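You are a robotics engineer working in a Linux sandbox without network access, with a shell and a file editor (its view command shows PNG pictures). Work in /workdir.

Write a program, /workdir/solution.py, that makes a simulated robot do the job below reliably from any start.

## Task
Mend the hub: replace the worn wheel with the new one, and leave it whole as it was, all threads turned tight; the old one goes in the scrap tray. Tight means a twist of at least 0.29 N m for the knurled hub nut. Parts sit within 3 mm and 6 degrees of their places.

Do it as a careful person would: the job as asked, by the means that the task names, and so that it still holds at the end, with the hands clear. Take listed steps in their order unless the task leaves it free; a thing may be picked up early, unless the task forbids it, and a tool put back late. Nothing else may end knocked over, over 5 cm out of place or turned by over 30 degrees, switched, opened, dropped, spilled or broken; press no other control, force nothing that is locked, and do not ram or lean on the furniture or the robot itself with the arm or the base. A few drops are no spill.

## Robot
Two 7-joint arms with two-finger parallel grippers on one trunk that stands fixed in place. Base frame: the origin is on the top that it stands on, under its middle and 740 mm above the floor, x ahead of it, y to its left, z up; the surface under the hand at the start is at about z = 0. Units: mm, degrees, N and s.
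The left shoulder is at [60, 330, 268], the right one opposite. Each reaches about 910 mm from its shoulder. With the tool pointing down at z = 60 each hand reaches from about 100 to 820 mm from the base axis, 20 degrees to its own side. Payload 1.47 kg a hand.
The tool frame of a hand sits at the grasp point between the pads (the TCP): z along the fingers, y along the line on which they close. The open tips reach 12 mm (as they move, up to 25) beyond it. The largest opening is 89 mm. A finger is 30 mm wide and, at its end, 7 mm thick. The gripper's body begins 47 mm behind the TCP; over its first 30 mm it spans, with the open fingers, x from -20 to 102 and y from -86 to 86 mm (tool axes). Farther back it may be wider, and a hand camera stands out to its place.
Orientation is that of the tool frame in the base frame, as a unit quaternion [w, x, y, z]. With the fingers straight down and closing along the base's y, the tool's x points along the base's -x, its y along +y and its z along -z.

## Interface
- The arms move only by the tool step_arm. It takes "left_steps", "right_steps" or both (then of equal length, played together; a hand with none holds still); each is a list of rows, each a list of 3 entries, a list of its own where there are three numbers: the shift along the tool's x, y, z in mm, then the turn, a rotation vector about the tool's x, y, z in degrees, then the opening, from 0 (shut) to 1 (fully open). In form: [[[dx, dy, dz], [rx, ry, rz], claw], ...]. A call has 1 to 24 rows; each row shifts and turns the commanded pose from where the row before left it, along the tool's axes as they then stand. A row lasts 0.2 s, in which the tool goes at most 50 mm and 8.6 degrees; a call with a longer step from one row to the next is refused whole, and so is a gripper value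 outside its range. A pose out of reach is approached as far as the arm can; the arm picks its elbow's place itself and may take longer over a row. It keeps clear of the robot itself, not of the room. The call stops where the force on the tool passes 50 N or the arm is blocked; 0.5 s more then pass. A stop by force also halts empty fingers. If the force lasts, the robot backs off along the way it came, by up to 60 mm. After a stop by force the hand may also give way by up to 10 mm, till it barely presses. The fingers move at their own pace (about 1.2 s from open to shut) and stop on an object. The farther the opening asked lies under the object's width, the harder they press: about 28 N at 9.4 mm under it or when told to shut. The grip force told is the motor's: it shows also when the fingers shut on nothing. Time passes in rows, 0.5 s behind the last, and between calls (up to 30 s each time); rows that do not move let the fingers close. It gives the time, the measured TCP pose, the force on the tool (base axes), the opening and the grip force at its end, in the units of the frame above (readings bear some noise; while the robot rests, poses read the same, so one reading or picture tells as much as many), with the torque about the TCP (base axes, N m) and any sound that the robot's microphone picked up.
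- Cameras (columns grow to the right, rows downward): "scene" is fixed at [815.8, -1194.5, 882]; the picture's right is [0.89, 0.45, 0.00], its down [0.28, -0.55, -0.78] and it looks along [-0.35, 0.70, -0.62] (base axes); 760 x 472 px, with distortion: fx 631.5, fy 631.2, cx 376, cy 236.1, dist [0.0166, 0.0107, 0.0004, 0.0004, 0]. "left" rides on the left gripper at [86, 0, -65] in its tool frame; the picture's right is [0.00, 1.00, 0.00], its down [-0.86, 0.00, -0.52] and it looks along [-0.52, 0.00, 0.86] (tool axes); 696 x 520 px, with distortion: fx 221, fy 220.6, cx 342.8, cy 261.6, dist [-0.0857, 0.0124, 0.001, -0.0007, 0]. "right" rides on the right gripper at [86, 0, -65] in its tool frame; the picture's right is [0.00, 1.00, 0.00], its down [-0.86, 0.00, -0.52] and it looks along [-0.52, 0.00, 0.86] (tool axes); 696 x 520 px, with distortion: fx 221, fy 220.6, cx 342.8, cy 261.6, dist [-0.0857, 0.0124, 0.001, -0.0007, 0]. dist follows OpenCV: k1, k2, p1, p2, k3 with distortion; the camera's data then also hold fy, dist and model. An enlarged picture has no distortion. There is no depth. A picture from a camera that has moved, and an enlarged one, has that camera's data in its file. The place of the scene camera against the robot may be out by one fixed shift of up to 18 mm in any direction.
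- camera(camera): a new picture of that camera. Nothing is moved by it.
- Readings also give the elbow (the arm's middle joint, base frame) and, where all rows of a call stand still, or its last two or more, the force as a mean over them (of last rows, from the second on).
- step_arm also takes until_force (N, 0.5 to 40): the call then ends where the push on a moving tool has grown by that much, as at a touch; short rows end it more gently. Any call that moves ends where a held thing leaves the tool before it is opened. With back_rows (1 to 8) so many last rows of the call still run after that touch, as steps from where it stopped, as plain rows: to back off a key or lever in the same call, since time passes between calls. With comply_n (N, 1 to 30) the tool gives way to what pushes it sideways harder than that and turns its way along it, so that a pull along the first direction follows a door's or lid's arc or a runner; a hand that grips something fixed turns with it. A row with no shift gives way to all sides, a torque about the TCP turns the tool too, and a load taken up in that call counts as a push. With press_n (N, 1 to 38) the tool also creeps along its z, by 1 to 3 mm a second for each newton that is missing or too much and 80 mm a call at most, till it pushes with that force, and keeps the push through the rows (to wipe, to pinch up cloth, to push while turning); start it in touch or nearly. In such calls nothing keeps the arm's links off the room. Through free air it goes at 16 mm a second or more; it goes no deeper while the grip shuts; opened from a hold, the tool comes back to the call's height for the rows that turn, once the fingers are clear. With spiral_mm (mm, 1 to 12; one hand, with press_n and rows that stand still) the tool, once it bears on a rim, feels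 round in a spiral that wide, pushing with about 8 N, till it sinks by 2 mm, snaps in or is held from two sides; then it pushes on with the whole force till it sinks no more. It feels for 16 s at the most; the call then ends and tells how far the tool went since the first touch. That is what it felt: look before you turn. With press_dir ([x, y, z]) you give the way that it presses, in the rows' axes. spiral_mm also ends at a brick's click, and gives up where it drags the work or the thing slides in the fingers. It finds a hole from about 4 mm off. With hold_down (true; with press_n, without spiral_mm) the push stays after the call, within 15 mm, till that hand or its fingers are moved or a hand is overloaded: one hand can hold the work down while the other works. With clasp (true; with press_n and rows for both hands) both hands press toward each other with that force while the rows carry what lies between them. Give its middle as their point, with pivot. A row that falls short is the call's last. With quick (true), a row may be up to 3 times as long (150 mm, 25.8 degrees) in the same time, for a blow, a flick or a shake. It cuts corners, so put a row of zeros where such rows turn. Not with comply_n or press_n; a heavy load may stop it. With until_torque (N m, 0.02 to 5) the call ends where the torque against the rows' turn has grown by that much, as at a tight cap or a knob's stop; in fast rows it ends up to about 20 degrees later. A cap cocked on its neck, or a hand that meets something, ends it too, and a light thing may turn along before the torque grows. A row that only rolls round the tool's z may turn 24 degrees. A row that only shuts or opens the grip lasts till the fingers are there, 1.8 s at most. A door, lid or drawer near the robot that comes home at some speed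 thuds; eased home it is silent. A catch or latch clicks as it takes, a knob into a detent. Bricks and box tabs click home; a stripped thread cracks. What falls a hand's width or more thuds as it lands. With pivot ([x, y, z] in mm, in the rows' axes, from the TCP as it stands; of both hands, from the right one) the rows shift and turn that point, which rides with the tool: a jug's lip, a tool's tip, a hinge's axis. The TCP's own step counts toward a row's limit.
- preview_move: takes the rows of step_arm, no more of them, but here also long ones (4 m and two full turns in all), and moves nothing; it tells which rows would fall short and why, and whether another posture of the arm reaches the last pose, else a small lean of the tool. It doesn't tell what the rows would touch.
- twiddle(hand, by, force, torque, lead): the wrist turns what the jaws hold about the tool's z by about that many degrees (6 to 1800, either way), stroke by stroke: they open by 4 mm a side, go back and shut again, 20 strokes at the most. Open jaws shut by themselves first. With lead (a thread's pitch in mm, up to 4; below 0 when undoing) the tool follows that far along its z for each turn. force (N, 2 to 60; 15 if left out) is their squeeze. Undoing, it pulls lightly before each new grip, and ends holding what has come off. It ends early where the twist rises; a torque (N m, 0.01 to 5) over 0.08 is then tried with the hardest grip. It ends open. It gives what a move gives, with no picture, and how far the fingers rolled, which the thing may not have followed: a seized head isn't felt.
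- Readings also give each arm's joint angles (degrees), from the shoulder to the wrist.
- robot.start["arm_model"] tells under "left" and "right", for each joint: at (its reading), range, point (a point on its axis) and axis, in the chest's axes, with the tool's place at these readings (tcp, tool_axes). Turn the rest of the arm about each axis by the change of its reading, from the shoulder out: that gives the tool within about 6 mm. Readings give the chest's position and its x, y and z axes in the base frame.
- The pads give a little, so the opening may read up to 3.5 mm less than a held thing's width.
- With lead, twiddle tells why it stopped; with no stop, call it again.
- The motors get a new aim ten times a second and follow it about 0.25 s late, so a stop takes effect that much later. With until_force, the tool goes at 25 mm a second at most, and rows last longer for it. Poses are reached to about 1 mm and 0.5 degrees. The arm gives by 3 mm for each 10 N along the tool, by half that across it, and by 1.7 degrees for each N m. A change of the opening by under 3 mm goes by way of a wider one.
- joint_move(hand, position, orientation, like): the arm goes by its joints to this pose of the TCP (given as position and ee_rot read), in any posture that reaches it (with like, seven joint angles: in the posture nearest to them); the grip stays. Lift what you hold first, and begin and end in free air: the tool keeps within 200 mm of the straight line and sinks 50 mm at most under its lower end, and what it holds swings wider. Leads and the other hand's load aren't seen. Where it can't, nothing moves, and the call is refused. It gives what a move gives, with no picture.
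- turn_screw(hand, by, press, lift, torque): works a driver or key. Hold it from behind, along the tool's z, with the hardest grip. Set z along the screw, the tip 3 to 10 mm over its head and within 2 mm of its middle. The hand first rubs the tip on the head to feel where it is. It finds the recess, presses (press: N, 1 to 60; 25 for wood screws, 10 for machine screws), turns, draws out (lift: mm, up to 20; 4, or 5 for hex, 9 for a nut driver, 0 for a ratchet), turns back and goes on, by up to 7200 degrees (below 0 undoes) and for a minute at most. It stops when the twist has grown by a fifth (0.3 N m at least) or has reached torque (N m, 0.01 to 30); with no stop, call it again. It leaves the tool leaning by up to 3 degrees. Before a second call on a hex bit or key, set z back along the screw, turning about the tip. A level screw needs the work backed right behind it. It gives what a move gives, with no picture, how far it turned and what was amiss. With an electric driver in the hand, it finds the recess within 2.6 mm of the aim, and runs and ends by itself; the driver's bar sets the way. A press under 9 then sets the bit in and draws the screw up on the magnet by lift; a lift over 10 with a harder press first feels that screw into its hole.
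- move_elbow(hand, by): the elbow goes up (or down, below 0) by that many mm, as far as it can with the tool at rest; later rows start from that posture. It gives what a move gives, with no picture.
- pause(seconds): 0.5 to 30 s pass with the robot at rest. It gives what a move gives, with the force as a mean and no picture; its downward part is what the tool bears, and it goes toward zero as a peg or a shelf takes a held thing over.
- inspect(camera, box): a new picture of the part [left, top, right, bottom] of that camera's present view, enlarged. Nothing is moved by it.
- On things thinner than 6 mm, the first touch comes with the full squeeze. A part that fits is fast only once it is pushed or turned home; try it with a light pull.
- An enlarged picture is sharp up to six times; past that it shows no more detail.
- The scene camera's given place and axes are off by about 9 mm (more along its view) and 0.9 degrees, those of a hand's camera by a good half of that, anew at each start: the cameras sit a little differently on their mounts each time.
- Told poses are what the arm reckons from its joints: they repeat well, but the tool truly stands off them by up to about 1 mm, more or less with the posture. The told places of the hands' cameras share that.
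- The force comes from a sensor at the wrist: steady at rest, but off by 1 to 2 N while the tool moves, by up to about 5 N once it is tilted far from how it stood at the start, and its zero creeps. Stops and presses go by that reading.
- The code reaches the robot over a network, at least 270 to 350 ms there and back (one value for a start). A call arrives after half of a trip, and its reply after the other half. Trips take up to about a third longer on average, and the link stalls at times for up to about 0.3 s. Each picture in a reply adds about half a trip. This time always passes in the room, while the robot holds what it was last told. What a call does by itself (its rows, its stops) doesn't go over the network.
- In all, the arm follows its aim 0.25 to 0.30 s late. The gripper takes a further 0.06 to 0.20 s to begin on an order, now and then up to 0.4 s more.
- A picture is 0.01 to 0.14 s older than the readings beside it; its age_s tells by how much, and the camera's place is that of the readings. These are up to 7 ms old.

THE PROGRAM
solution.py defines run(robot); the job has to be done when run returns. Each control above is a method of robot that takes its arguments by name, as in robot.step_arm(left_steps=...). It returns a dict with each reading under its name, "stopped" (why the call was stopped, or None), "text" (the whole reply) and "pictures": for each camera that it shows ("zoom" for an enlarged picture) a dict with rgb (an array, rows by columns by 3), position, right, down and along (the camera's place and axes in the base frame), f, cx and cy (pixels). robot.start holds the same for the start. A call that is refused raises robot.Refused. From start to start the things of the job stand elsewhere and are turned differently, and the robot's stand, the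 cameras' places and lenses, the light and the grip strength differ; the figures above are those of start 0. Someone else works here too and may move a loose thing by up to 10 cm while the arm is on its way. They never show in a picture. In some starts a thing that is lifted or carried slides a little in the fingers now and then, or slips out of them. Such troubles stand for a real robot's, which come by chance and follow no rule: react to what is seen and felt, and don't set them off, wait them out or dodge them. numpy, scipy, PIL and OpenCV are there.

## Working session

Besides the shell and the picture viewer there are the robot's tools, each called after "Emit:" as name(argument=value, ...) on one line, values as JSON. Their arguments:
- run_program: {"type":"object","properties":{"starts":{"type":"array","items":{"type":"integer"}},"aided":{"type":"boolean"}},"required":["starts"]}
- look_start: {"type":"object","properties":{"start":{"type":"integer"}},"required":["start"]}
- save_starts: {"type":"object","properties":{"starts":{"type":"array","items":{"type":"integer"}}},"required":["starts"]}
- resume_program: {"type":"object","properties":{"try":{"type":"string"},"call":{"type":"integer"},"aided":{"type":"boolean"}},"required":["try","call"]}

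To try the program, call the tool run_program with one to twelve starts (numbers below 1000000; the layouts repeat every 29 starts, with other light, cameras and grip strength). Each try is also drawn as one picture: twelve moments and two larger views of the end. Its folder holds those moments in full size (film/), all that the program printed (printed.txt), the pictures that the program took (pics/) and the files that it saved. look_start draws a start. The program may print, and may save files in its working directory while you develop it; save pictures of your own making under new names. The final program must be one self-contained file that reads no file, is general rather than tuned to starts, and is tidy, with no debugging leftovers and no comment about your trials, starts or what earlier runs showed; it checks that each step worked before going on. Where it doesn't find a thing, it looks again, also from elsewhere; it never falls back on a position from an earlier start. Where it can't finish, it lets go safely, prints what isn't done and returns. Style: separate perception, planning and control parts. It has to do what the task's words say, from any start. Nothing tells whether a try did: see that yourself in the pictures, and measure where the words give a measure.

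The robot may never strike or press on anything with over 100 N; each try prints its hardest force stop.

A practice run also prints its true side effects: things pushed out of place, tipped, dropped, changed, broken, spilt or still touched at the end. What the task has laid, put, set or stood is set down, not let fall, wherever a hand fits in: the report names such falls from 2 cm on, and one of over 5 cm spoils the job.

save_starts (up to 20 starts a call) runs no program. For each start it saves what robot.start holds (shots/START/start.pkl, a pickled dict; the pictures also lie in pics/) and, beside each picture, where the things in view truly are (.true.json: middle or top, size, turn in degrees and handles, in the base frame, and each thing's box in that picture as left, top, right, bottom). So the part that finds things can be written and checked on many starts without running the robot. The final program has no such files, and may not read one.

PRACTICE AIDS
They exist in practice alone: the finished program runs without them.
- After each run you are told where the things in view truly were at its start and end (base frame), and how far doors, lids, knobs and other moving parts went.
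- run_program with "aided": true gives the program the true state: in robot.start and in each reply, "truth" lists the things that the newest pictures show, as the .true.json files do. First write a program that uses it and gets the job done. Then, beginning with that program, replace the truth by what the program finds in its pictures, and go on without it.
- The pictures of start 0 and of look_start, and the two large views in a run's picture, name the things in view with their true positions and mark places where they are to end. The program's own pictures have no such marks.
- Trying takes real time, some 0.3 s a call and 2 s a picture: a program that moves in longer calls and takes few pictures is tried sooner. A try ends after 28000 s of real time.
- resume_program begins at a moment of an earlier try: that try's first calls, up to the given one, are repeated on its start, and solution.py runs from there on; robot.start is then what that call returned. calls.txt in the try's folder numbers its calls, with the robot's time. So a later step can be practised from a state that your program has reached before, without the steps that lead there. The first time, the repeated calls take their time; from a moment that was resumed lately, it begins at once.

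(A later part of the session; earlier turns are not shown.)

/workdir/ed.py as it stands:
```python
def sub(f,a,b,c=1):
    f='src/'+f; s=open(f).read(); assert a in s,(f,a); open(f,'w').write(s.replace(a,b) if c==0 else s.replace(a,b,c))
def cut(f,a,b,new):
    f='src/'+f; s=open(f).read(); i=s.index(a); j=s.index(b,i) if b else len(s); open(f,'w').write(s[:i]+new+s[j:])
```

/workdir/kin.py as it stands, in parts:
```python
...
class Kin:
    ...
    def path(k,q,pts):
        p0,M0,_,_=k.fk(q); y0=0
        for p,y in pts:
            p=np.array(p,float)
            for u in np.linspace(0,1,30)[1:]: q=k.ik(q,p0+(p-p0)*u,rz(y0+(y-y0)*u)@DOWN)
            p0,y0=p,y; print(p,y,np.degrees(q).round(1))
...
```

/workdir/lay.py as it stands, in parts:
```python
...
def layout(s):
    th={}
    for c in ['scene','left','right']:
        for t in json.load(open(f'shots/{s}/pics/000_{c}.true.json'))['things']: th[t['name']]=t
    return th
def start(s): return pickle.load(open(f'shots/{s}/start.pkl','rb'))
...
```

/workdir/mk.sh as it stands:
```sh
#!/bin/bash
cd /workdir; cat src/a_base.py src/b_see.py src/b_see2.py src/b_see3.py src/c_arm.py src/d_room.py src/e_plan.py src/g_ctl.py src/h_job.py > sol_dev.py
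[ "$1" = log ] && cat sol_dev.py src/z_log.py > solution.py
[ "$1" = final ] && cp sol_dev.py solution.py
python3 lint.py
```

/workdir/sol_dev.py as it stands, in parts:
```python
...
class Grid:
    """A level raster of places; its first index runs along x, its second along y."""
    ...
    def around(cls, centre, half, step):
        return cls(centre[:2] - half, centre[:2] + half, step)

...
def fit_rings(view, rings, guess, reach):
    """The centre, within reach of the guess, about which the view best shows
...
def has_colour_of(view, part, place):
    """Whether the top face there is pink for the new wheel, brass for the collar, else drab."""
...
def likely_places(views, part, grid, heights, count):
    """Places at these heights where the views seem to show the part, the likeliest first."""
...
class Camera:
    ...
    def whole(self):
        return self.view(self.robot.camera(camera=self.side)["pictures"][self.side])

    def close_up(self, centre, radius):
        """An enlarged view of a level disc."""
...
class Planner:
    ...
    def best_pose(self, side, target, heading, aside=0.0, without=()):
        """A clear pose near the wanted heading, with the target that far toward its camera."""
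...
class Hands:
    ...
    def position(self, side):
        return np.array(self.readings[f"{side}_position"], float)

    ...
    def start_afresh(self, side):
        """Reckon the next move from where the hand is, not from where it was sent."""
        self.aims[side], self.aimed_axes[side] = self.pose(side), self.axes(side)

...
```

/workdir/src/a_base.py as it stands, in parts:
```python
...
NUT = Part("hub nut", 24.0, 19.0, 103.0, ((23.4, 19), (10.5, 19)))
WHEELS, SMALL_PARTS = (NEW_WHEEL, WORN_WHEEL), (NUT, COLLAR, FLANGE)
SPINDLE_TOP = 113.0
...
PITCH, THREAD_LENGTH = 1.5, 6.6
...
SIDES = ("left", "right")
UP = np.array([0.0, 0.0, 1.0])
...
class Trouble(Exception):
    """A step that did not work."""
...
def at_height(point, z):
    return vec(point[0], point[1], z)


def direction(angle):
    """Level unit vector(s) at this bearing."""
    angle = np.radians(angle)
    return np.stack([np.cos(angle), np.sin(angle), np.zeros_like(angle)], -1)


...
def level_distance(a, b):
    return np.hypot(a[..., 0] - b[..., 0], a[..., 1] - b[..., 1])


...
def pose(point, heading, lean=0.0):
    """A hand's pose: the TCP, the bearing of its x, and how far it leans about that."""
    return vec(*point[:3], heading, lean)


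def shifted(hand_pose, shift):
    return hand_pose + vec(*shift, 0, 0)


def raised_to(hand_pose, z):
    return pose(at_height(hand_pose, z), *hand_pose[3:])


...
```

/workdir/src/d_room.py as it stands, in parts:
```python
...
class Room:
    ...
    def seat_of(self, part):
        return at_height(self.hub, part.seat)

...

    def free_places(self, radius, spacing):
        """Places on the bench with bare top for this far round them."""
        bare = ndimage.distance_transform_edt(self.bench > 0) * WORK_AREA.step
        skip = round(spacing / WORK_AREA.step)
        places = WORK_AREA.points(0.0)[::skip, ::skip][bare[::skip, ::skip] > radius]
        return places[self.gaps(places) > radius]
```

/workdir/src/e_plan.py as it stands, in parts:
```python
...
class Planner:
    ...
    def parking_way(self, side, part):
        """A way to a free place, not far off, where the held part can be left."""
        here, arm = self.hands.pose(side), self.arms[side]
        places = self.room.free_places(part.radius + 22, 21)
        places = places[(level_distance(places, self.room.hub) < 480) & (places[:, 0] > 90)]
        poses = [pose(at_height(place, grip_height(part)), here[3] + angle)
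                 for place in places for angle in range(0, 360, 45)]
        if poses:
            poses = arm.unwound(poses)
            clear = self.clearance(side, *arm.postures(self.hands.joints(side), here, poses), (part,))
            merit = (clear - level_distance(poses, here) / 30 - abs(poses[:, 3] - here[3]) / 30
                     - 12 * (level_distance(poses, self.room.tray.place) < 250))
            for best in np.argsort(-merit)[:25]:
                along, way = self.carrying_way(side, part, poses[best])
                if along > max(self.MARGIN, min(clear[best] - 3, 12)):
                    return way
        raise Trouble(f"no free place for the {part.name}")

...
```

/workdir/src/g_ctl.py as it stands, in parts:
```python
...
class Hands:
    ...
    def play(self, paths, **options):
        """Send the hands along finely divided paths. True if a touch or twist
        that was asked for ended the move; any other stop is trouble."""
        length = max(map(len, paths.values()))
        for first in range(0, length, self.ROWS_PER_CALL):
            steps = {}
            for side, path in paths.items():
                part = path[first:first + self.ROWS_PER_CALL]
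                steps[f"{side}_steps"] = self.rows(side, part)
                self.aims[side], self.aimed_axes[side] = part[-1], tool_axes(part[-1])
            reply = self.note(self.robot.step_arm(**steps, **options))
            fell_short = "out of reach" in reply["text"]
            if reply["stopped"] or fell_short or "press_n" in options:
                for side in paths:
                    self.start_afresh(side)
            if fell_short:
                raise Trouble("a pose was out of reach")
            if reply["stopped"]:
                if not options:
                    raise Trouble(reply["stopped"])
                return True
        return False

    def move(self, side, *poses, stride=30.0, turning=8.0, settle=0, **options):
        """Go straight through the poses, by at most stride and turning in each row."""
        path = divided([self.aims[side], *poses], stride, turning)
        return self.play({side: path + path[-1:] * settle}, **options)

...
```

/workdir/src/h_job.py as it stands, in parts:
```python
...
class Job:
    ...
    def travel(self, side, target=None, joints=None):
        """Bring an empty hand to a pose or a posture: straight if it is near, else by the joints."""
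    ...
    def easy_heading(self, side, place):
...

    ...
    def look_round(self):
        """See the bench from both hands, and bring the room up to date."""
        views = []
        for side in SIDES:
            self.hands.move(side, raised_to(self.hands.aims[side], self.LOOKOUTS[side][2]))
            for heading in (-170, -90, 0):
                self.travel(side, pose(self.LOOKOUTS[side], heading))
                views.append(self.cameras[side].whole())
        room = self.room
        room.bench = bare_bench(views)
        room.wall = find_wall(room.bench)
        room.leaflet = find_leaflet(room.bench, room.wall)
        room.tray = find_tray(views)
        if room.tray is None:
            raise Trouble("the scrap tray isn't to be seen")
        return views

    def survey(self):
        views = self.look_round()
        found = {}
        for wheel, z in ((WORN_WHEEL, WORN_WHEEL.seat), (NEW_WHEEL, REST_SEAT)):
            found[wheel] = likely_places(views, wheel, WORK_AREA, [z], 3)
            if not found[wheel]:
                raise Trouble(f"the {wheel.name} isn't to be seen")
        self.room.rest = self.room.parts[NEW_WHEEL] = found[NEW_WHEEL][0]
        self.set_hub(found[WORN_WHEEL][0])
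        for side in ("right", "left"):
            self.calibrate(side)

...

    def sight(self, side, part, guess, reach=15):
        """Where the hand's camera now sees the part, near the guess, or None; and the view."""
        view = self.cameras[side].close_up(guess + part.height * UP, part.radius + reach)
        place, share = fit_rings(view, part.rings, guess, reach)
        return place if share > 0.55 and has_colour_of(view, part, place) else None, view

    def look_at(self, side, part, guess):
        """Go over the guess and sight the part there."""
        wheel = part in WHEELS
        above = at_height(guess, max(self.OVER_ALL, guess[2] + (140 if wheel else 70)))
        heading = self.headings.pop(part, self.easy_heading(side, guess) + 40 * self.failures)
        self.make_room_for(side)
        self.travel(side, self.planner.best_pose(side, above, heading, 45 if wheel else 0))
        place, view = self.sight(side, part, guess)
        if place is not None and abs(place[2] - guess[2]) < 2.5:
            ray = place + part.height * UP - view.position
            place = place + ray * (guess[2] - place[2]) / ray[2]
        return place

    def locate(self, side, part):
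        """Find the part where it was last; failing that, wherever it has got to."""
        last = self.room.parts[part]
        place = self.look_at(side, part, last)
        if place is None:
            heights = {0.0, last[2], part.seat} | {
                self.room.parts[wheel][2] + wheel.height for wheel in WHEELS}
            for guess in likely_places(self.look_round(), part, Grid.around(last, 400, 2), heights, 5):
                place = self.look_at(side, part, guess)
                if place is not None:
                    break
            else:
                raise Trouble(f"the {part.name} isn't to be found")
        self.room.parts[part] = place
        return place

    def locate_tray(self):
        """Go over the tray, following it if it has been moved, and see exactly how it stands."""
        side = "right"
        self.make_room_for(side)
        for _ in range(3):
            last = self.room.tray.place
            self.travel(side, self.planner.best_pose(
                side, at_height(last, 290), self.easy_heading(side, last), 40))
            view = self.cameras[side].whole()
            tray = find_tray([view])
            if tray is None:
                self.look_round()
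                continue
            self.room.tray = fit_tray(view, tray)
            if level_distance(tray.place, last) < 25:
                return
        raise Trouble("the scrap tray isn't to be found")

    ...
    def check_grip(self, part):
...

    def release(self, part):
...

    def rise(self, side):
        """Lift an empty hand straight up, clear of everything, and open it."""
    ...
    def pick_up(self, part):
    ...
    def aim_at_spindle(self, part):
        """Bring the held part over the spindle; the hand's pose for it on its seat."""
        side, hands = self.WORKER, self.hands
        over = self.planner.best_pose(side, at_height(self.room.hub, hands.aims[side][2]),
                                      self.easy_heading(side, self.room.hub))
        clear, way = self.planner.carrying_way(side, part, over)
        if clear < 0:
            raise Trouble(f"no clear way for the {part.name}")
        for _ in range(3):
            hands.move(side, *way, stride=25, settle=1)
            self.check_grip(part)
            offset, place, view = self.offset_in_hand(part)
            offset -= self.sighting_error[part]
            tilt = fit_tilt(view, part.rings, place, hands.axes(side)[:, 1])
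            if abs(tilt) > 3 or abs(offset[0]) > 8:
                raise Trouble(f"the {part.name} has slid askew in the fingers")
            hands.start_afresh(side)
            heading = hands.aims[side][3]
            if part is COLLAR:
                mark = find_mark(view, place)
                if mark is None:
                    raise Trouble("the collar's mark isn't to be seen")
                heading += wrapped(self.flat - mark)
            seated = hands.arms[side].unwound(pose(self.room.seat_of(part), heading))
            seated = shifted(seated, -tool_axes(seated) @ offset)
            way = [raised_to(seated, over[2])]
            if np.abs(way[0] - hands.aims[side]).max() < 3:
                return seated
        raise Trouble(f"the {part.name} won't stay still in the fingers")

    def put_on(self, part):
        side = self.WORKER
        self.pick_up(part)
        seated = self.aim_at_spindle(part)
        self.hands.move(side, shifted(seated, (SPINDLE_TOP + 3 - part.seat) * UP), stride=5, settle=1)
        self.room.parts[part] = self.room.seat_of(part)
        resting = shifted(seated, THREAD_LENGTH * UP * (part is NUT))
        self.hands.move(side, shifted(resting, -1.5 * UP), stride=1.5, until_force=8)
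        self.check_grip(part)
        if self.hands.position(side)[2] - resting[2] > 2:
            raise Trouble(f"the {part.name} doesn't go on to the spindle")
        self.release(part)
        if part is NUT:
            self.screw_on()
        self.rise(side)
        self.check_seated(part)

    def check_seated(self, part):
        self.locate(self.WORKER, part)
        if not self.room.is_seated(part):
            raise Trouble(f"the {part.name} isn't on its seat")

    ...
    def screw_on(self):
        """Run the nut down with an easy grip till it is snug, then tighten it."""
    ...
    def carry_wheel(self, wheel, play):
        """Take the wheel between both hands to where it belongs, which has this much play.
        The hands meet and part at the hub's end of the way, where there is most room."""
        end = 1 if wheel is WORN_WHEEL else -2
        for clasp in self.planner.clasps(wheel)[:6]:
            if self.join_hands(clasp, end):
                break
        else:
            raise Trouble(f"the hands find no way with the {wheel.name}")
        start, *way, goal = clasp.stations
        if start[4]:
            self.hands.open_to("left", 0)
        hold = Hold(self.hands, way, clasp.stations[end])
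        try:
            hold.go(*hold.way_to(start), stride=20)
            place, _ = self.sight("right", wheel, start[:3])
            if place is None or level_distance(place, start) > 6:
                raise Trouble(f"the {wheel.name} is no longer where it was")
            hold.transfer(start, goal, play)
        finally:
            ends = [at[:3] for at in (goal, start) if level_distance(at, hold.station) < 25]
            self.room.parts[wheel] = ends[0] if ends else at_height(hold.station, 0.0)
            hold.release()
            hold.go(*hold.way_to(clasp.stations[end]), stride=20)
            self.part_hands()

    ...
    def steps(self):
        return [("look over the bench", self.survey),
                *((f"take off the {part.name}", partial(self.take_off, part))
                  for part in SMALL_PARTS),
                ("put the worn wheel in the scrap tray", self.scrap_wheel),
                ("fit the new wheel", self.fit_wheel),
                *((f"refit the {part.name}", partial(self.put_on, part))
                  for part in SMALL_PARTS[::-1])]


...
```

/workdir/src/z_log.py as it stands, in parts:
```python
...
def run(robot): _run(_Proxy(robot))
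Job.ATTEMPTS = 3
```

```bash
cd /workdir && cat > e1.py <<'EOF'
from ed import *
sub('g_ctl.py','''"press_n" in options''','''"comply_n" in options''')
sub('g_ctl.py','''                if not options:
''','''                if not options.keys() & {"until_force", "until_torque"}:
''')
sub('h_job.py','''            self.hands.move(side, raised_to(self.hands.aims[side], self.LOOKOUTS[side][2]))
            for heading in (-170, -90, 0):
''','''            for heading in (-170, -90, 0):
''')
sub('h_job.py','''    def survey(self):
        views''','''    def survey(self):
        if self.room.bench is None:
            for side in SIDES:
                self.hands.move(side, raised_to(self.hands.aims[side], self.LOOKOUTS[side][2]))
        views''')
cut('h_job.py','    def locate(self, side, part):','    def locate_tray','''    def wider_views(self, side, place):
        """Sets of views to search in: from well above the place, then of the whole bench."""
        views = []
        for angle in (-60, 60):
            with suppress(Trouble):
                self.travel(side, self.planner.best_pose(
                    side, at_height(place, 250), self.easy_heading(side, place) + angle, 70))
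            views.append(self.cameras[side].whole())
        yield views
        yield self.look_round()

    def search(self, side, part):
        """Places to look for the part: where it was last, then wherever it seems to be."""
        last = self.room.parts[part]
        yield last
        for views in self.wider_views(side, last):
            yield from likely_places(views, part, Grid.around(last, 450, 2), self.room.floors(part), 4)

    def locate(self, side, part):
        """Find the part, and leave the hand above it."""
        for guess in self.search(side, part):
            with suppress(Trouble):
                self.room.parts[part] = self.look_at(side, part, guess)
                return self.room.parts[part]
        raise Trouble(f"the {part.name} isn't to be found")

''')
EOF
python3 - <<'EOF'
import sys; sys.path.insert(0,'/workdir')
from st import *
for s in range(29):
    th=layout(s); st=start(s)
    print(s, {k:[int(c) for c in v.get('centre',v.get('top'))[:2]] for k,v in th.items() if k not in('outer flange','keyed collar','knurled hub nut','scrap','wheel rest')}, np.round(st['left_position']), np.round(st['right_position']))
EOF
```

```text
0 {'new wheel': [151, -47], 'worn wheel': [308, -202], 'scrap tray': [513, -462], 'leaflet': [573, -105]} [317. -46. 375.] [ 376. -528.  364.]
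1 {'new wheel': [161, 49], 'worn wheel': [308, -131], 'scrap tray': [459, -426], 'leaflet': [563, -13]} [392.  -2. 397.] [ 462. -477.  353.]
2 {'new wheel': [125, 133], 'worn wheel': [225, -110], 'leaflet': [520, -37], 'duct tape': [580, -560], 'scrap tray': [294, -438]} [384. -75. 329.] [ 437. -468.  355.]
3 {'new wheel': [155, 100], 'worn wheel': [275, -160], 'leaflet': [515, -42], 'scrap tray': [355, -441], 'duct tape': [630, -610]} [463. -14. 337.] [ 428. -509.  345.]
4 {'new wheel': [91, -142], 'worn wheel': [308, -202], 'leaflet': [457, 69], 'scrap tray': [473, -448]} [317. -46. 402.] [ 343. -409.  344.]
5 {'new wheel': [180, -54], 'worn wheel': [308, -202], 'leaflet': [416, 56], 'scrap tray': [537, -395]} [384. -77. 307.] [ 391. -493.  402.]
6 {'new wheel': [94, -153], 'worn wheel': [308, -202], 'leaflet': [581, -95], 'scrap tray': [497, -428]} [390. -34. 332.] [ 366. -526.  320.]
7 {'new wheel': [150, 96], 'worn wheel': [237, -131], 'leaflet': [495, -21], 'scrap tray': [406, -327]} [463.  11. 304.] [ 368. -422.  367.]
8 {'new wheel': [215, 60], 'worn wheel': [308, -131], 'leaflet': [555, 82], 'scrap tray': [423, -336]} [463.  -7. 342.] [ 332. -322.  352.]
9 {'new wheel': [170, -55], 'worn wheel': [343, -166], 'scrap tray': [525, -352], 'leaflet': [546, 56]} [320. -24. 407.] [ 435. -452.  309.]
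10 {'new wheel': [190, 16], 'worn wheel': [308, -202], 'scrap tray': [468, -369], 'leaflet': [585, -100]} [319. -32. 385.] [ 323. -424.  373.]
11 {'new wheel': [213, 8], 'worn wheel': [308, -202], 'leaflet': [471, 60], 'scrap tray': [494, -374]} [319. -26. 402.] [ 439. -497.  346.]
12 {'new wheel': [82, 137], 'worn wheel': [237, -131], 'leaflet': [494, -8], 'scrap tray': [363, -380]} [463. -18. 334.] [ 406. -496.  311.]
13 {'new wheel': [172, 55], 'worn wheel': [308, -202], 'leaflet': [490, 21], 'scrap tray': [493, -460]} [462.  -6. 320.] [ 386. -524.  360.]
14 {'new wheel': [109, 149], 'worn wheel': [225, -110], 'leaflet': [541, -88], 'scrap tray': [291, -398], 'duct tape': [580, -560]} [320. -25. 389.] [ 410. -438.  383.]
15 {'new wheel': [182, -49], 'worn wheel': [308, -202], 'leaflet': [472, 18], 'scrap tray': [506, -413]} [384. -73. 318.] [ 383. -507.  339.]
16 {'new wheel': [122, -108], 'worn wheel': [343, -166], 'leaflet': [600, -45], 'scrap tray': [447, -371]} [391. -17. 370.] [ 319. -396.  372.]
17 {'new wheel': [218, 32], 'worn wheel': [343, -166], 'leaflet': [557, 43], 'scrap tray': [535, -372]} [389. -46. 328.] [ 335. -384.  404.]
18 {'new wheel': [90, 113], 'worn wheel': [272, -96], 'leaflet': [579, 62], 'scrap tray': [488, -213]} [382.  82. 312.] [ 321. -224.  390.]
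19 {'new wheel': [178, 62], 'worn wheel': [308, -202], 'leaflet': [537, -73], 'scrap tray': [403, -461]} [463. -20. 324.] [ 357. -533.  326.]
20 {'new wheel': [131, -76], 'worn wheel': [308, -202], 'leaflet': [445, 35], 'scrap tray': [520, -474]} [316. -53. 375.] [ 354. -400.  357.]
21 {'new wheel': [93, -143], 'worn wheel': [308, -202], 'leaflet': [478, 15], 'scrap tray': [413, -400]} [391. -27. 369.] [ 427. -487.  358.]
22 {'new wheel': [174, 134], 'worn wheel': [275, -160], 'leaflet': [549, -135]} [391. -18. 393.] [ 186. -710.  381.]
23 {'new wheel': [94, 104], 'worn wheel': [308, -131], 'leaflet': [550, -4], 'scrap tray': [534, -349]} [490.  35. 356.] [ 434. -410.  372.]
24 {'new wheel': [127, 121], 'worn wheel': [237, -131], 'leaflet': [519, 49], 'scrap tray': [325, -344]} [463. -12. 305.] [ 427. -437.  357.]
25 {'new wheel': [105, 158], 'worn wheel': [225, -110], 'duct tape': [580, -560], 'leaflet': [538, -155], 'scrap tray': [268, -333]} [462.  11. 373.] [ 436. -431.  304.]
26 {'new wheel': [228, 210], 'worn wheel': [225, -110], 'leaflet': [535, -25], 'duct tape': [580, -560], 'scrap tray': [280, -350]} [463.   7. 371.] [ 428. -469.  322.]
27 {'new wheel': [101, 167], 'worn wheel': [225, -110], 'leaflet': [507, -25], 'scrap tray': [256, -453], 'duct tape': [580, -560]} [391. -11. 380.] [ 336. -442.  362.]
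28 {'new wheel': [121, -100], 'worn wheel': [308, -202], 'leaflet': [425, 63], 'scrap tray': [576, -360]} [392.  -7. 380.] [ 434. -330.  356.]
```

```bash
cd /workdir && cat >> e1.py <<'EOF'
cut('h_job.py','''        place, view = self.sight(side, part, guess)
        if place is not None and abs''','    def wider_views','''        place, view = self.sight(side, part, guess)
        if abs(place[2] - guess[2]) < 2.5:
            ray = place + part.height * UP - view.position
            place = place + ray * (guess[2] - place[2]) / ray[2]
        return place

''')
cut('h_job.py','''    def sight(self''','    def look_at','''    def sight(self, side, part, guess, reach=15):
        """Where the hand's camera now sees the part, near the guess; and the view."""
        view = self.cameras[side].close_up(guess + part.height * UP, part.radius + reach)
        place, share = fit_rings(view, part.rings, guess, reach)
        if share < 0.55 or not has_colour_of(view, part, place):
            raise Trouble(f"the {part.name} isn't seen where it should be")
        return place, view

''')
sub('h_job.py','''        if place is None:
            raise Trouble(f"the {part.name} isn't seen lying level in the fingers")
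''','')
sub('h_job.py','if place is None or level_distance(place, start) > 6:','if level_distance(place, start) > 6:')
sub('h_job.py','abs(tilt) > 3','abs(tilt) > 5')
sub('d_room.py','''    def free_places''','''    def floors(self, part):
        """The heights at which the part may have come to lie."""
        tops = [self.parts[wheel][2] + wheel.height for wheel in WHEELS if wheel is not part]
        return set(np.round([0, part.seat, self.parts[part][2], *tops]))

    def free_places''')
cut('h_job.py','    def put_on(self, part):','    def check_seated','''    def slide_on(self, part, resting):
        """Take the held part down the spindle, giving way to it sideways, till the
        hand is at this pose. Where the part catches on the top, try beside that."""
        side, hands = self.WORKER, self.hands
        above = raised_to(resting, hands.aims[side][2] - 8)
        for aside in (0 * UP, *1.7 * direction(np.arange(0, 360, 60.0))):
            hands.move(side, shifted(above, aside), stride=4, settle=2)
            hands.start_afresh(side)
            hands.move(side, shifted(above, aside), settle=1)
            hands.move(side, shifted(resting, aside - 1.5 * UP), stride=1.5,
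                       comply_n=1, until_force=12)
            self.check_grip(part)
            if hands.position(side)[2] - resting[2] < 2:
                return
            hands.move(side, raised_to(hands.aims[side], above[2]), stride=3, comply_n=1)
        raise Trouble(f"the {part.name} doesn't go on to the spindle")

    def put_on(self, part):
        self.pick_up(part)
        seated = self.aim_at_spindle(part)
        self.room.parts[part] = self.room.seat_of(part)
        self.slide_on(part, shifted(seated, THREAD_LENGTH * UP * (part is NUT)))
        self.release(part)
        if part is NUT:
            self.screw_on()
        self.rise(self.WORKER)
        self.check_seated(part)

''')
sub('e_plan.py','''                     - 12 * (level_distance(poses, self.room.tray.place) < 250))
''','''                     - 12 * (level_distance(poses, self.room.tray.place) < 250)
                     - np.maximum(abs(level_distance(poses, arm.shoulder) - 450) - 140, 0) / 6)
''')
EOF
python3 e1.py && ./mk.sh log && cat t_plan.py
```

```text
from st import *
import time,sys
np.set_printoptions(precision=0)
for s in (map(int,sys.argv[1:]) if sys.argv[1:] else range(29)):
    hands,room,pl=true_room(s); t=time.time(); print(s,end=' ')
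    put(hands,pl,'right',Job.WAITING['right'])
    for p in SMALL_PARTS:
        put(hands,pl,'left',pl.best_pose('left',at_height(room.hub,151),bearing(room.hub-hands.arms['left'].shoulder)))
        try: w=pl.parking_way('left',p); print(w[1][:2],'%.0f'%pl.path_clearance('left',w,(p,)),end=' '); room.parts[p]=at_height(w[1],0)
        except Trouble as e: print(e); del room.parts[p]
    c=pl.clasps(WORN_WHEEL)
    print('worn',c and ('%.0f'%c[0].merit,c[0].stations[-1,4].item(),c[0].stations[[0,-1],3].tolist()),end=' ')
    del room.parts[WORN_WHEEL]
    c=pl.clasps(NEW_WHEEL)
    print('new',c and ('%.0f'%c[0].merit,c[0].stations[-1,4].item(),c[0].stations[[0,-1],3].tolist()),'%.1fs'%(time.time()-t),flush=True)
```

```bash
cd /workdir && cat > e2.py <<'EOF'
from ed import *
sub('h_job.py','''    def slide_on(self, part, resting):
        """Take the held part down the spindle, giving way to it sideways, till the
        hand is at this pose. Where the part catches on the top, try beside that."""
        side, hands = self.WORKER, self.hands
        above = raised_to(resting, hands.aims[side][2] - 8)
''','''    def slide_on(self, part, seated):
        """Take the held part down the spindle, giving way to it sideways, as far as
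        its seat or its thread. Where it catches on the top, try beside that."""
        side, hands = self.WORKER, self.hands
        above = shifted(seated, (SPINDLE_TOP + 3 - part.seat) * UP)
        resting = shifted(seated, THREAD_LENGTH * UP * (part is NUT))
''')
sub('h_job.py','self.slide_on(part, shifted(seated, THREAD_LENGTH * UP * (part is NUT)))','self.slide_on(part, seated)')
sub('h_job.py','''                  for part in SMALL_PARTS[::-1])]''','''                  for part in SMALL_PARTS[::-1]),
                ("take the hands away", self.part_hands)]''')
sub('z_log.py','Job.ATTEMPTS = 3','Job.ATTEMPTS = 4')
EOF
python3 e2.py && ./mk.sh log && python3 t_plan.py 0 4 6 16 20 21 28
```

```text
0 [270.  95.] 25 [333. 179.] 25 [312.  32.] 15 worn ('13', 29.0, [116.0, 116.0]) new ('16', 0.0, [80.0, 80.0]) 2.8s
4 [270.  11.] 25 [165.  11.] 25 [333. -73.] 23 worn ('13', 29.0, [132.0, 132.0]) new ('13', 0.0, [172.0, 156.0]) 2.6s
6 [270.  11.] 25 [165.  11.] 25 [291.  95.] 25 worn ('13', 22.0, [100.0, 100.0]) new ('12', 0.0, [176.0, 160.0]) 2.4s
16 [270.  32.] 25 [354.  11.] 25 [333. 116.] 25 worn ('15', 15.0, [139.0, 139.0]) new ('16', 0.0, [-1.0, -1.0]) 1.8s
20 [ 438. -178.] 25 [123.  53.] 25 [ 249. -325.] 22 worn ('2', 41.0, [141.0, 141.0]) new ('15', 0.0, [17.0, 9.0]) 16.0s
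21 [207. -10.] 25 [144.  32.] 25 [270. -52.] 11 worn ('15', 15.0, [119.0, 119.0]) new ('13', 0.0, [171.0, 155.0]) 2.0s
28 [ 459. -136.] 25 [228. -31.] 22 [123.  32.] 21 worn ('14', 22.0, [114.0, 114.0]) new ('14', 0.0, [-10.0, -10.0]) 2.7s
```

Emit:
run_program(starts=[6,1,2,3,4,5,8,9,10,11], aided=true)

```text
start 6: the program ran to its end; ended at 572 s after 279 calls; force stops 0; side effects: none; picture: runs/023_start6/film.png
truly, at the start (base frame, mm): new wheel middle [94.0, -153.0, 63.0], turned -61.0 degrees; outer flange middle [308.0, -202.0, 86.0], turned -45.0 degrees; keyed collar middle [308.0, -202.0, 98.0], turned -45.0 degrees; knurled hub nut middle [308.0, -202.0, 113.0], turned -45.0 degrees; worn wheel middle [308.0, -202.0, 73.0], turned -45.0 degrees; scrap top [497.0, -428.0, 4.0], turned -44.0 degrees; leaflet middle [581.0, -95.0, 133.0], turned -49.0 degrees; scrap tray middle [497.0, -428.0, 13.0], turned -44.0 degrees; wheel rest middle [94.0, -153.0, 33.0], turned -61.0 degrees
truly, at the end (base frame, mm): new wheel middle [307.0, -202.0, 73.0], turned -79.0 degrees; outer flange middle [307.0, -201.0, 86.0], turned -46.0 degrees; keyed collar middle [308.0, -202.0, 98.0], turned -48.0 degrees; knurled hub nut middle [308.0, -202.0, 112.0], turned 51.0 degrees; worn wheel middle [500.0, -413.0, 11.0], turned -45.0 degrees; scrap top [497.0, -429.0, 4.0], turned -44.0 degrees; scrap tray middle [497.0, -429.0, 13.0], turned -44.0 degrees
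The wheel is changed and the nut is tight.

start 1: the program ran to its end; ended at 578 s after 281 calls; force stops 0; side effects: none; picture: runs/023_start1/film.png
truly, at the start (base frame, mm): new wheel middle [161.0, 49.0, 63.0], turned -66.0 degrees; outer flange middle [308.0, -131.0, 86.0], turned -45.0 degrees; keyed collar middle [308.0, -131.0, 98.0], turned -45.0 degrees; knurled hub nut middle [308.0, -131.0, 113.0], turned -45.0 degrees; worn wheel middle [308.0, -131.0, 73.0], turned -45.0 degrees; scrap top [459.0, -426.0, 4.0], turned -49.0 degrees; scrap tray middle [459.0, -426.0, 13.0], turned -49.0 degrees; leaflet middle [563.0, -13.0, 133.0], turned -47.0 degrees; wheel rest middle [161.0, 49.0, 33.0], turned -66.0 degrees
truly, at the end (base frame, mm): new wheel middle [308.0, -131.0, 73.0], turned -66.0 degrees; outer flange middle [307.0, -131.0, 86.0], turned -47.0 degrees; keyed collar middle [308.0, -131.0, 98.0], turned -45.0 degrees; knurled hub nut middle [308.0, -131.0, 112.0], turned -40.0 degrees; worn wheel middle [464.0, -427.0, 11.0], turned -45.0 degrees; scrap top [459.0, -426.0, 4.0], turned -49.0 degrees; wheel rest middle [161.0, 49.0, 33.0], turned -66.0 degrees; scrap tray middle [459.0, -426.0, 13.0], turned -49.0 degrees; leaflet middle [563.0, -13.0, 133.0], turned -47.0 degrees
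The wheel is changed and the nut is tight.

start 2: the program ran to its end; ended at 577 s after 278 calls; force stops 0; side effects: none; picture: runs/023_start2/film.png
truly, at the start (base frame, mm): new wheel middle [125.0, 133.0, 63.0], turned -83.0 degrees; outer flange middle [225.0, -110.0, 86.0], turned -90.0 degrees; keyed collar middle [225.0, -110.0, 98.0], turned -90.0 degrees; knurled hub nut middle [225.0, -110.0, 113.0], turned -90.0 degrees; worn wheel middle [225.0, -110.0, 73.0], turned -90.0 degrees; scrap top [294.0, -438.0, 4.0], turned -104.0 degrees; leaflet middle [520.0, -37.0, 133.0], turned -101.0 degrees; duct tape middle [580.0, -560.0, 24.0], turned -90.0 degrees; scrap tray middle [294.0, -438.0, 13.0], turned -104.0 degrees
truly, at the end (base frame, mm): new wheel middle [225.0, -110.0, 73.0], turned -123.0 degrees; outer flange middle [225.0, -110.0, 86.0], turned -90.0 degrees; keyed collar middle [225.0, -110.0, 98.0], turned -90.0 degrees; knurled hub nut middle [225.0, -110.0, 112.0], turned -89.0 degrees; worn wheel middle [295.0, -439.0, 11.0], turned -106.0 degrees; scrap top [294.0, -438.0, 4.0], turned -104.0 degrees; scrap tray middle [294.0, -438.0, 13.0], turned -104.0 degrees; leaflet middle [520.0, -37.0, 133.0], turned -101.0 degrees; wheel rest middle [127.0, 132.0, 33.0], turned -83.0 degrees
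The wheel is changed and the nut is tight.

start 3: the program ran to its end; ended at 609 s after 290 calls; force stops 0; side effects: none; picture: runs/023_start3/film.png
truly, at the start (base frame, mm): new wheel middle [155.0, 100.0, 63.0], turned -86.0 degrees; outer flange middle [275.0, -160.0, 86.0], turned -90.0 degrees; keyed collar middle [275.0, -160.0, 98.0], turned -90.0 degrees; knurled hub nut middle [275.0, -160.0, 113.0], turned -90.0 degrees; worn wheel middle [275.0, -160.0, 73.0], turned -90.0 degrees; scrap top [355.0, -441.0, 4.0], turned -56.0 degrees; leaflet middle [515.0, -42.0, 133.0], turned -89.0 degrees; scrap tray middle [355.0, -441.0, 13.0], turned -56.0 degrees; duct tape middle [630.0, -610.0, 24.0], turned -90.0 degrees
truly, at the end (base frame, mm): new wheel middle [275.0, -160.0, 73.0], turned -94.0 degrees; outer flange middle [275.0, -160.0, 86.0], turned -89.0 degrees; keyed collar middle [275.0, -160.0, 98.0], turned -89.0 degrees; knurled hub nut middle [275.0, -160.0, 112.0], turned -47.0 degrees; worn wheel middle [360.0, -429.0, 11.0], turned -90.0 degrees; scrap top [356.0, -443.0, 4.0], turned -56.0 degrees; wheel rest middle [156.0, 100.0, 33.0], turned -86.0 degrees; scrap tray middle [356.0, -443.0, 13.0], turned -56.0 degrees; leaflet middle [515.0, -42.0, 133.0], turned -89.0 degrees
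The wheel is changed and the nut is tight.

start 4: the program ran to its end; ended at 591 s after 281 calls; force stops 0; side effects: none; picture: runs/023_start4/film.png
truly, at the start (base frame, mm): new wheel middle [91.0, -142.0, 63.0], turned -25.0 degrees; outer flange middle [308.0, -202.0, 86.0], turned -45.0 degrees; keyed collar middle [308.0, -202.0, 98.0], turned -45.0 degrees; knurled hub nut middle [308.0, -202.0, 113.0], turned -45.0 degrees; worn wheel middle [308.0, -202.0, 73.0], turned -45.0 degrees; scrap top [473.0, -448.0, 4.0], turned -48.0 degrees; leaflet middle [457.0, 69.0, 133.0], turned -50.0 degrees; scrap tray middle [473.0, -448.0, 13.0], turned -48.0 degrees
truly, at the end (base frame, mm): new wheel middle [308.0, -202.0, 73.0], turned -42.0 degrees; outer flange middle [307.0, -201.0, 86.0], turned -46.0 degrees; keyed collar middle [307.0, -201.0, 98.0], turned -49.0 degrees; knurled hub nut middle [308.0, -202.0, 112.0], turned 23.0 degrees; worn wheel middle [480.0, -451.0, 11.0], turned -45.0 degrees; scrap top [474.0, -449.0, 4.0], turned -48.0 degrees; leaflet middle [457.0, 69.0, 133.0], turned -50.0 degrees; scrap tray middle [474.0, -449.0, 13.0], turned -48.0 degrees
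The wheel is changed and the nut is tight.

start 5: the program ran to its end; ended at 609 s after 289 calls; force stops 0; side effects: none; picture: runs/023_start5/film.png
truly, at the start (base frame, mm): new wheel middle [180.0, -54.0, 63.0], turned -46.0 degrees; outer flange middle [308.0, -202.0, 86.0], turned -45.0 degrees; keyed collar middle [308.0, -202.0, 98.0], turned -45.0 degrees; knurled hub nut middle [308.0, -202.0, 113.0], turned -45.0 degrees; worn wheel middle [308.0, -202.0, 73.0], turned -45.0 degrees; scrap top [537.0, -395.0, 4.0], turned -67.0 degrees; leaflet middle [416.0, 56.0, 133.0], turned -30.0 degrees; wheel rest middle [180.0, -54.0, 33.0], turned -46.0 degrees; scrap tray middle [537.0, -395.0, 13.0], turned -67.0 degrees
truly, at the end (base frame, mm): new wheel middle [307.0, -201.0, 73.0], turned -47.0 degrees; outer flange middle [308.0, -202.0, 86.0], turned -45.0 degrees; keyed collar middle [307.0, -202.0, 98.0], turned -46.0 degrees; knurled hub nut middle [308.0, -202.0, 112.0], turned 22.0 degrees; worn wheel middle [537.0, -396.0, 11.0], turned -45.0 degrees; scrap top [538.0, -396.0, 4.0], turned -67.0 degrees; leaflet middle [416.0, 56.0, 133.0], turned -30.0 degrees; wheel rest middle [180.0, -54.0, 33.0], turned -46.0 degrees
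The wheel is changed and the nut is tight.

start 8: the program ran to its end; ended at 616 s after 307 calls; force stops 0; side effects: none; picture: runs/023_start8/film.png
truly, at the start (base frame, mm): new wheel middle [215.0, 60.0, 63.0], turned -58.0 degrees; outer flange middle [308.0, -131.0, 86.0], turned -45.0 degrees; keyed collar middle [308.0, -131.0, 98.0], turned -45.0 degrees; knurled hub nut middle [308.0, -131.0, 113.0], turned -45.0 degrees; worn wheel middle [308.0, -131.0, 73.0], turned -45.0 degrees; scrap top [423.0, -336.0, 4.0], turned -23.0 degrees; leaflet middle [555.0, 82.0, 133.0], turned -49.0 degrees; scrap tray middle [423.0, -336.0, 13.0], turned -23.0 degrees; wheel rest middle [215.0, 60.0, 33.0], turned -58.0 degrees
truly, at the end (base frame, mm): new wheel middle [307.0, -131.0, 73.0], turned -58.0 degrees; outer flange middle [308.0, -131.0, 86.0], turned -47.0 degrees; keyed collar middle [308.0, -131.0, 98.0], turned -48.0 degrees; knurled hub nut middle [308.0, -131.0, 112.0], turned -22.0 degrees; worn wheel middle [421.0, -333.0, 11.0], turned -46.0 degrees; scrap top [424.0, -337.0, 4.0], turned -23.0 degrees; wheel rest middle [215.0, 60.0, 33.0], turned -58.0 degrees; leaflet middle [555.0, 82.0, 133.0], turned -49.0 degrees; scrap tray middle [424.0, -337.0, 13.0], turned -23.0 degrees
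Trouble: the keyed collar isn't in the fingers.
Trouble: the keyed collar isn't in the fingers.
The wheel is changed and the nut is tight.

start 9: the program ran to its end; ended at 625 s after 298 calls; force stops 0; side effects: none; picture: runs/023_start9/film.png
truly, at the start (base frame, mm): new wheel middle [170.0, -55.0, 63.0], turned -30.0 degrees; outer flange middle [343.0, -166.0, 86.0], turned -45.0 degrees; keyed collar middle [343.0, -166.0, 98.0], turned -45.0 degrees; knurled hub nut middle [343.0, -166.0, 113.0], turned -45.0 degrees; worn wheel middle [343.0, -166.0, 73.0], turned -45.0 degrees; scrap top [525.0, -352.0, 4.0], turned -81.0 degrees; scrap tray middle [525.0, -352.0, 13.0], turned -81.0 degrees; leaflet middle [546.0, 56.0, 133.0], turned -54.0 degrees; wheel rest middle [170.0, -55.0, 33.0], turned -30.0 degrees
truly, at the end (base frame, mm): new wheel middle [343.0, -166.0, 73.0], turned -29.0 degrees; outer flange middle [343.0, -166.0, 86.0], turned -60.0 degrees; keyed collar middle [343.0, -166.0, 98.0], turned -48.0 degrees; knurled hub nut middle [343.0, -166.0, 112.0], turned 26.0 degrees; worn wheel middle [515.0, -344.0, 11.0], turned -45.0 degrees; scrap top [526.0, -353.0, 4.0], turned -81.0 degrees; wheel rest middle [170.0, -55.0, 33.0], turned -30.0 degrees; leaflet middle [546.0, 56.0, 133.0], turned -54.0 degrees
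Trouble: the keyed collar isn't in the fingers.
The wheel is changed and the nut is tight.

start 10: the program ran to its end; ended at 590 s after 279 calls; force stops 0; side effects: none; picture: runs/023_start10/film.png
truly, at the start (base frame, mm): new wheel middle [190.0, 16.0, 63.0], turned -73.0 degrees; outer flange middle [308.0, -202.0, 86.0], turned -45.0 degrees; keyed collar middle [308.0, -202.0, 98.0], turned -45.0 degrees; knurled hub nut middle [308.0, -202.0, 113.0], turned -45.0 degrees; worn wheel middle [308.0, -202.0, 73.0], turned -45.0 degrees; scrap top [468.0, -369.0, 4.0], turned -31.0 degrees; wheel rest middle [190.0, 16.0, 33.0], turned -73.0 degrees; scrap tray middle [468.0, -369.0, 13.0], turned -31.0 degrees; leaflet middle [585.0, -100.0, 133.0], turned -43.0 degrees
truly, at the end (base frame, mm): new wheel middle [307.0, -201.0, 73.0], turned -73.0 degrees; outer flange middle [308.0, -202.0, 86.0], turned -46.0 degrees; keyed collar middle [308.0, -202.0, 98.0], turned -47.0 degrees; knurled hub nut middle [308.0, -202.0, 112.0], turned 3.0 degrees; worn wheel middle [465.0, -354.0, 11.0], turned -44.0 degrees; scrap top [468.0, -370.0, 4.0], turned -31.0 degrees; wheel rest middle [190.0, 16.0, 33.0], turned -73.0 degrees; scrap tray middle [468.0, -370.0, 13.0], turned -31.0 degrees
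The wheel is changed and the nut is tight.

start 11: the program ran to its end; ended at 585 s after 281 calls; force stops 0; side effects: none; picture: runs/023_start11/film.png
truly, at the start (base frame, mm): new wheel middle [213.0, 8.0, 63.0], turned -44.0 degrees; outer flange middle [308.0, -202.0, 86.0], turned -45.0 degrees; keyed collar middle [308.0, -202.0, 98.0], turned -45.0 degrees; knurled hub nut middle [308.0, -202.0, 113.0], turned -45.0 degrees; worn wheel middle [308.0, -202.0, 73.0], turned -45.0 degrees; scrap top [494.0, -374.0, 4.0], turned -65.0 degrees; leaflet middle [471.0, 60.0, 133.0], turned -36.0 degrees; scrap tray middle [494.0, -374.0, 13.0], turned -65.0 degrees; wheel rest middle [213.0, 8.0, 33.0], turned -44.0 degrees
truly, at the end (base frame, mm): new wheel middle [307.0, -201.0, 73.0], turned -46.0 degrees; outer flange middle [307.0, -202.0, 86.0], turned -46.0 degrees; keyed collar middle [308.0, -202.0, 98.0], turned -47.0 degrees; knurled hub nut middle [308.0, -202.0, 112.0], turned 24.0 degrees; worn wheel middle [497.0, -375.0, 11.0], turned -45.0 degrees; scrap top [495.0, -374.0, 4.0], turned -65.0 degrees; leaflet middle [471.0, 60.0, 133.0], turned -36.0 degrees; wheel rest middle [213.0, 8.0, 33.0], turned -45.0 degrees
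The wheel is changed and the nut is tight.
```

```bash
cd /workdir; grep -E "leant|truth leaflet|!!|thud|crack" runs/023_*/log.txt | cut -c1-200; grep -B7 -A3 "!! .* isn't in the fingers" runs/023_start8/log.txt runs/023_start9/log.txt -h | cut -c1-210
```

```text
runs/023_start8/log.txt:  !! take_off keyed collar the keyed collar isn't in the fingers
runs/023_start8/log.txt:  !! put_on keyed collar the keyed collar isn't in the fingers
runs/023_start9/log.txt:  !! put_on keyed collar the keyed collar isn't in the fingers
81 165.5 step l[307.6 -130.1 118.6] h-61.6 F[-0.5 -0.2 0.6] T-0.01 w42.5 
  -> fit_rings  [ 308.3 -130.    93.1] 0.99
  -> find_mark  224.61094816596685
     truth keyed collar [308, -131, 132, -46, 0]
83 168.2 step l[307.6 -129.8 152.9] h-61.5 F[-0.4 -0.3 -0.8] T-0.01 w42.5 
     truth keyed collar [376, 37, 5, -46, 0]
84 172.4 step l[375.3 32.4 44. ] h-61.6 F[-0.3 -0.5 0.6] T0.0 w27.5 
  !! take_off keyed collar the keyed collar isn't in the fingers
== let_go 
85 174.0 step l[375.1 32.3 43.6] h-61.6 F[-0.2 -0.3 0.5] T0.0 w40.0 
86 175.8 step l[374.9 33.3 172.6] h-61.6 F[-0.2 -0.5 0.5] T-0.01 w40.0 
--
  -> fit_rings  [397.4 -30.1   0.3] 1.00
  -> locate left keyed collar [397.3 -30.1   0. ]
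238 475.9 step l[396.9 -30.3 171.9] h28.5 F[-0.7 -0.3 0.3] T0.0 w88.9 
239 478.2 step l[397.4 -30.6 43.9] h28.5 F[-1.3 0. 0.4] T0.0 w61.6 
240 480.0 step l[397. -30.4 25.5] h28.5 F[-0.7 -0.4 0.1] T0.01 w61.6 {'until_force': 8} 
241 481.6 step l[397. -30.4 25.7] h28.5 F[-0.7 -0.5 0.2] T0.02 w42.5 
242 484.3 step l[397.5 -30. 152.4] h28.5 F[-0.6 -0.3 0.2] T0.0 w23.5 
  !! put_on keyed collar the keyed collar isn't in the fingers
== let_go 
243 485.7 step l[397.4 -30. 152.6] h28.5 F[-0.7 -0.3 0.1] T0.0 w35.6 
244 486.8 step l[396.6 -30.1 171.9] h28.4 F[-0.7 -0.4 0.2] T0.01 w35.6 
--
  -> fit_rings  [290.3  94.7  -0.2] 1.00
  -> locate left keyed collar [290.4  94.6   0. ]
218 459.4 step l[289.7 94.3 171.7] h-60.1 F[0.2 0.1 0.8] T0.01 w88.4 
     truth keyed collar [375, 64, 5, -40, 0]
219 461.7 step l[289.2 94.7 43.4] h-60.1 F[0.3 0.2 0.4] T0.0 w61.6 
220 463.6 step l[289.6 94.6 25.4] h-60.1 F[0.3 0.3 0.4] T0.01 w61.6 {'until_force': 8} 
221 465.4 step l[289.5 94.8 25.3] h-60.1 F[0.1 0.2 0.7] T0.01 w23.6 
  !! put_on keyed collar the keyed collar isn't in the fingers
== let_go 
222 467.1 step l[289.5 94.8 25.2] h-60.1 F[-0.1 0.2 0.4] T0.01 w35.6 
223 469.0 step l[289.4 95.4 172.9] h-60.1 F[0.1 0.1 0.9] T0.01 w35.6 
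```

```bash
cd /workdir && for d in runs/023_*; do echo -n "$d: "; sed -n '/== tighten/,$p' $d/log.txt | grep -oE " T-?[0-9.]+|==" | tr -d 'T\n'; echo; done
```

```text
runs/023_start1: == -0.01 0.0 0.18 0.45 0.27 0.32 0.15 0.06 0.01 0.54 0.59 -0.01 -0.01 0.0 -0.01 0.0
runs/023_start10: == -0.02 -0.02 -0.11 0.1 0.21 0.66 0.79 -0.03 -0.02 -0.02 -0.03 -0.03
runs/023_start11: == 0.0 0.0 -0.03 0.39 0.28 0.27 0.13 0.3 0.49 0.5 0.0 0.0 0.0 0.0 -0.01
runs/023_start2: == -0.01 0.0 -0.06 0.29 0.33 0.6 0.59 0.0 0.0 0.0 -0.01 0.0
runs/023_start3: == 0.01 0.01 0.14 0.19 0.04 0.14 0.12 0.39 0.36 0.49 0.45 0.43 0.66 0.79 0.01 0.01 0.01 0.01 0.01
runs/023_start4: == -0.01 0.0 -0.04 0.23 0.23 0.25 0.17 0.26 0.22 0.56 0.65 0.0 -0.01 -0.01 0.0 -0.01
runs/023_start5: == 0.04 0.02 0.02 0.37 0.24 0.31 0.48 0.58 0.01 0.02 0.02 0.01 0.02
runs/023_start6: == 0.0 -0.01 0.03 0.19 0.22 0.1 0.22 0.26 0.5 0.58 0.0 -0.01 -0.02 -0.01 0.0
runs/023_start8: == 0.01 0.0 -0.07 0.53 0.61 0.0 0.0 -0.01 -0.01 0.0
runs/023_start9: == 0.01 0.01 -0.09 0.4 0.29 0.19 0.14 0.04 0.52 0.48 0.01 0.01 0.01 0.01 0.01
```

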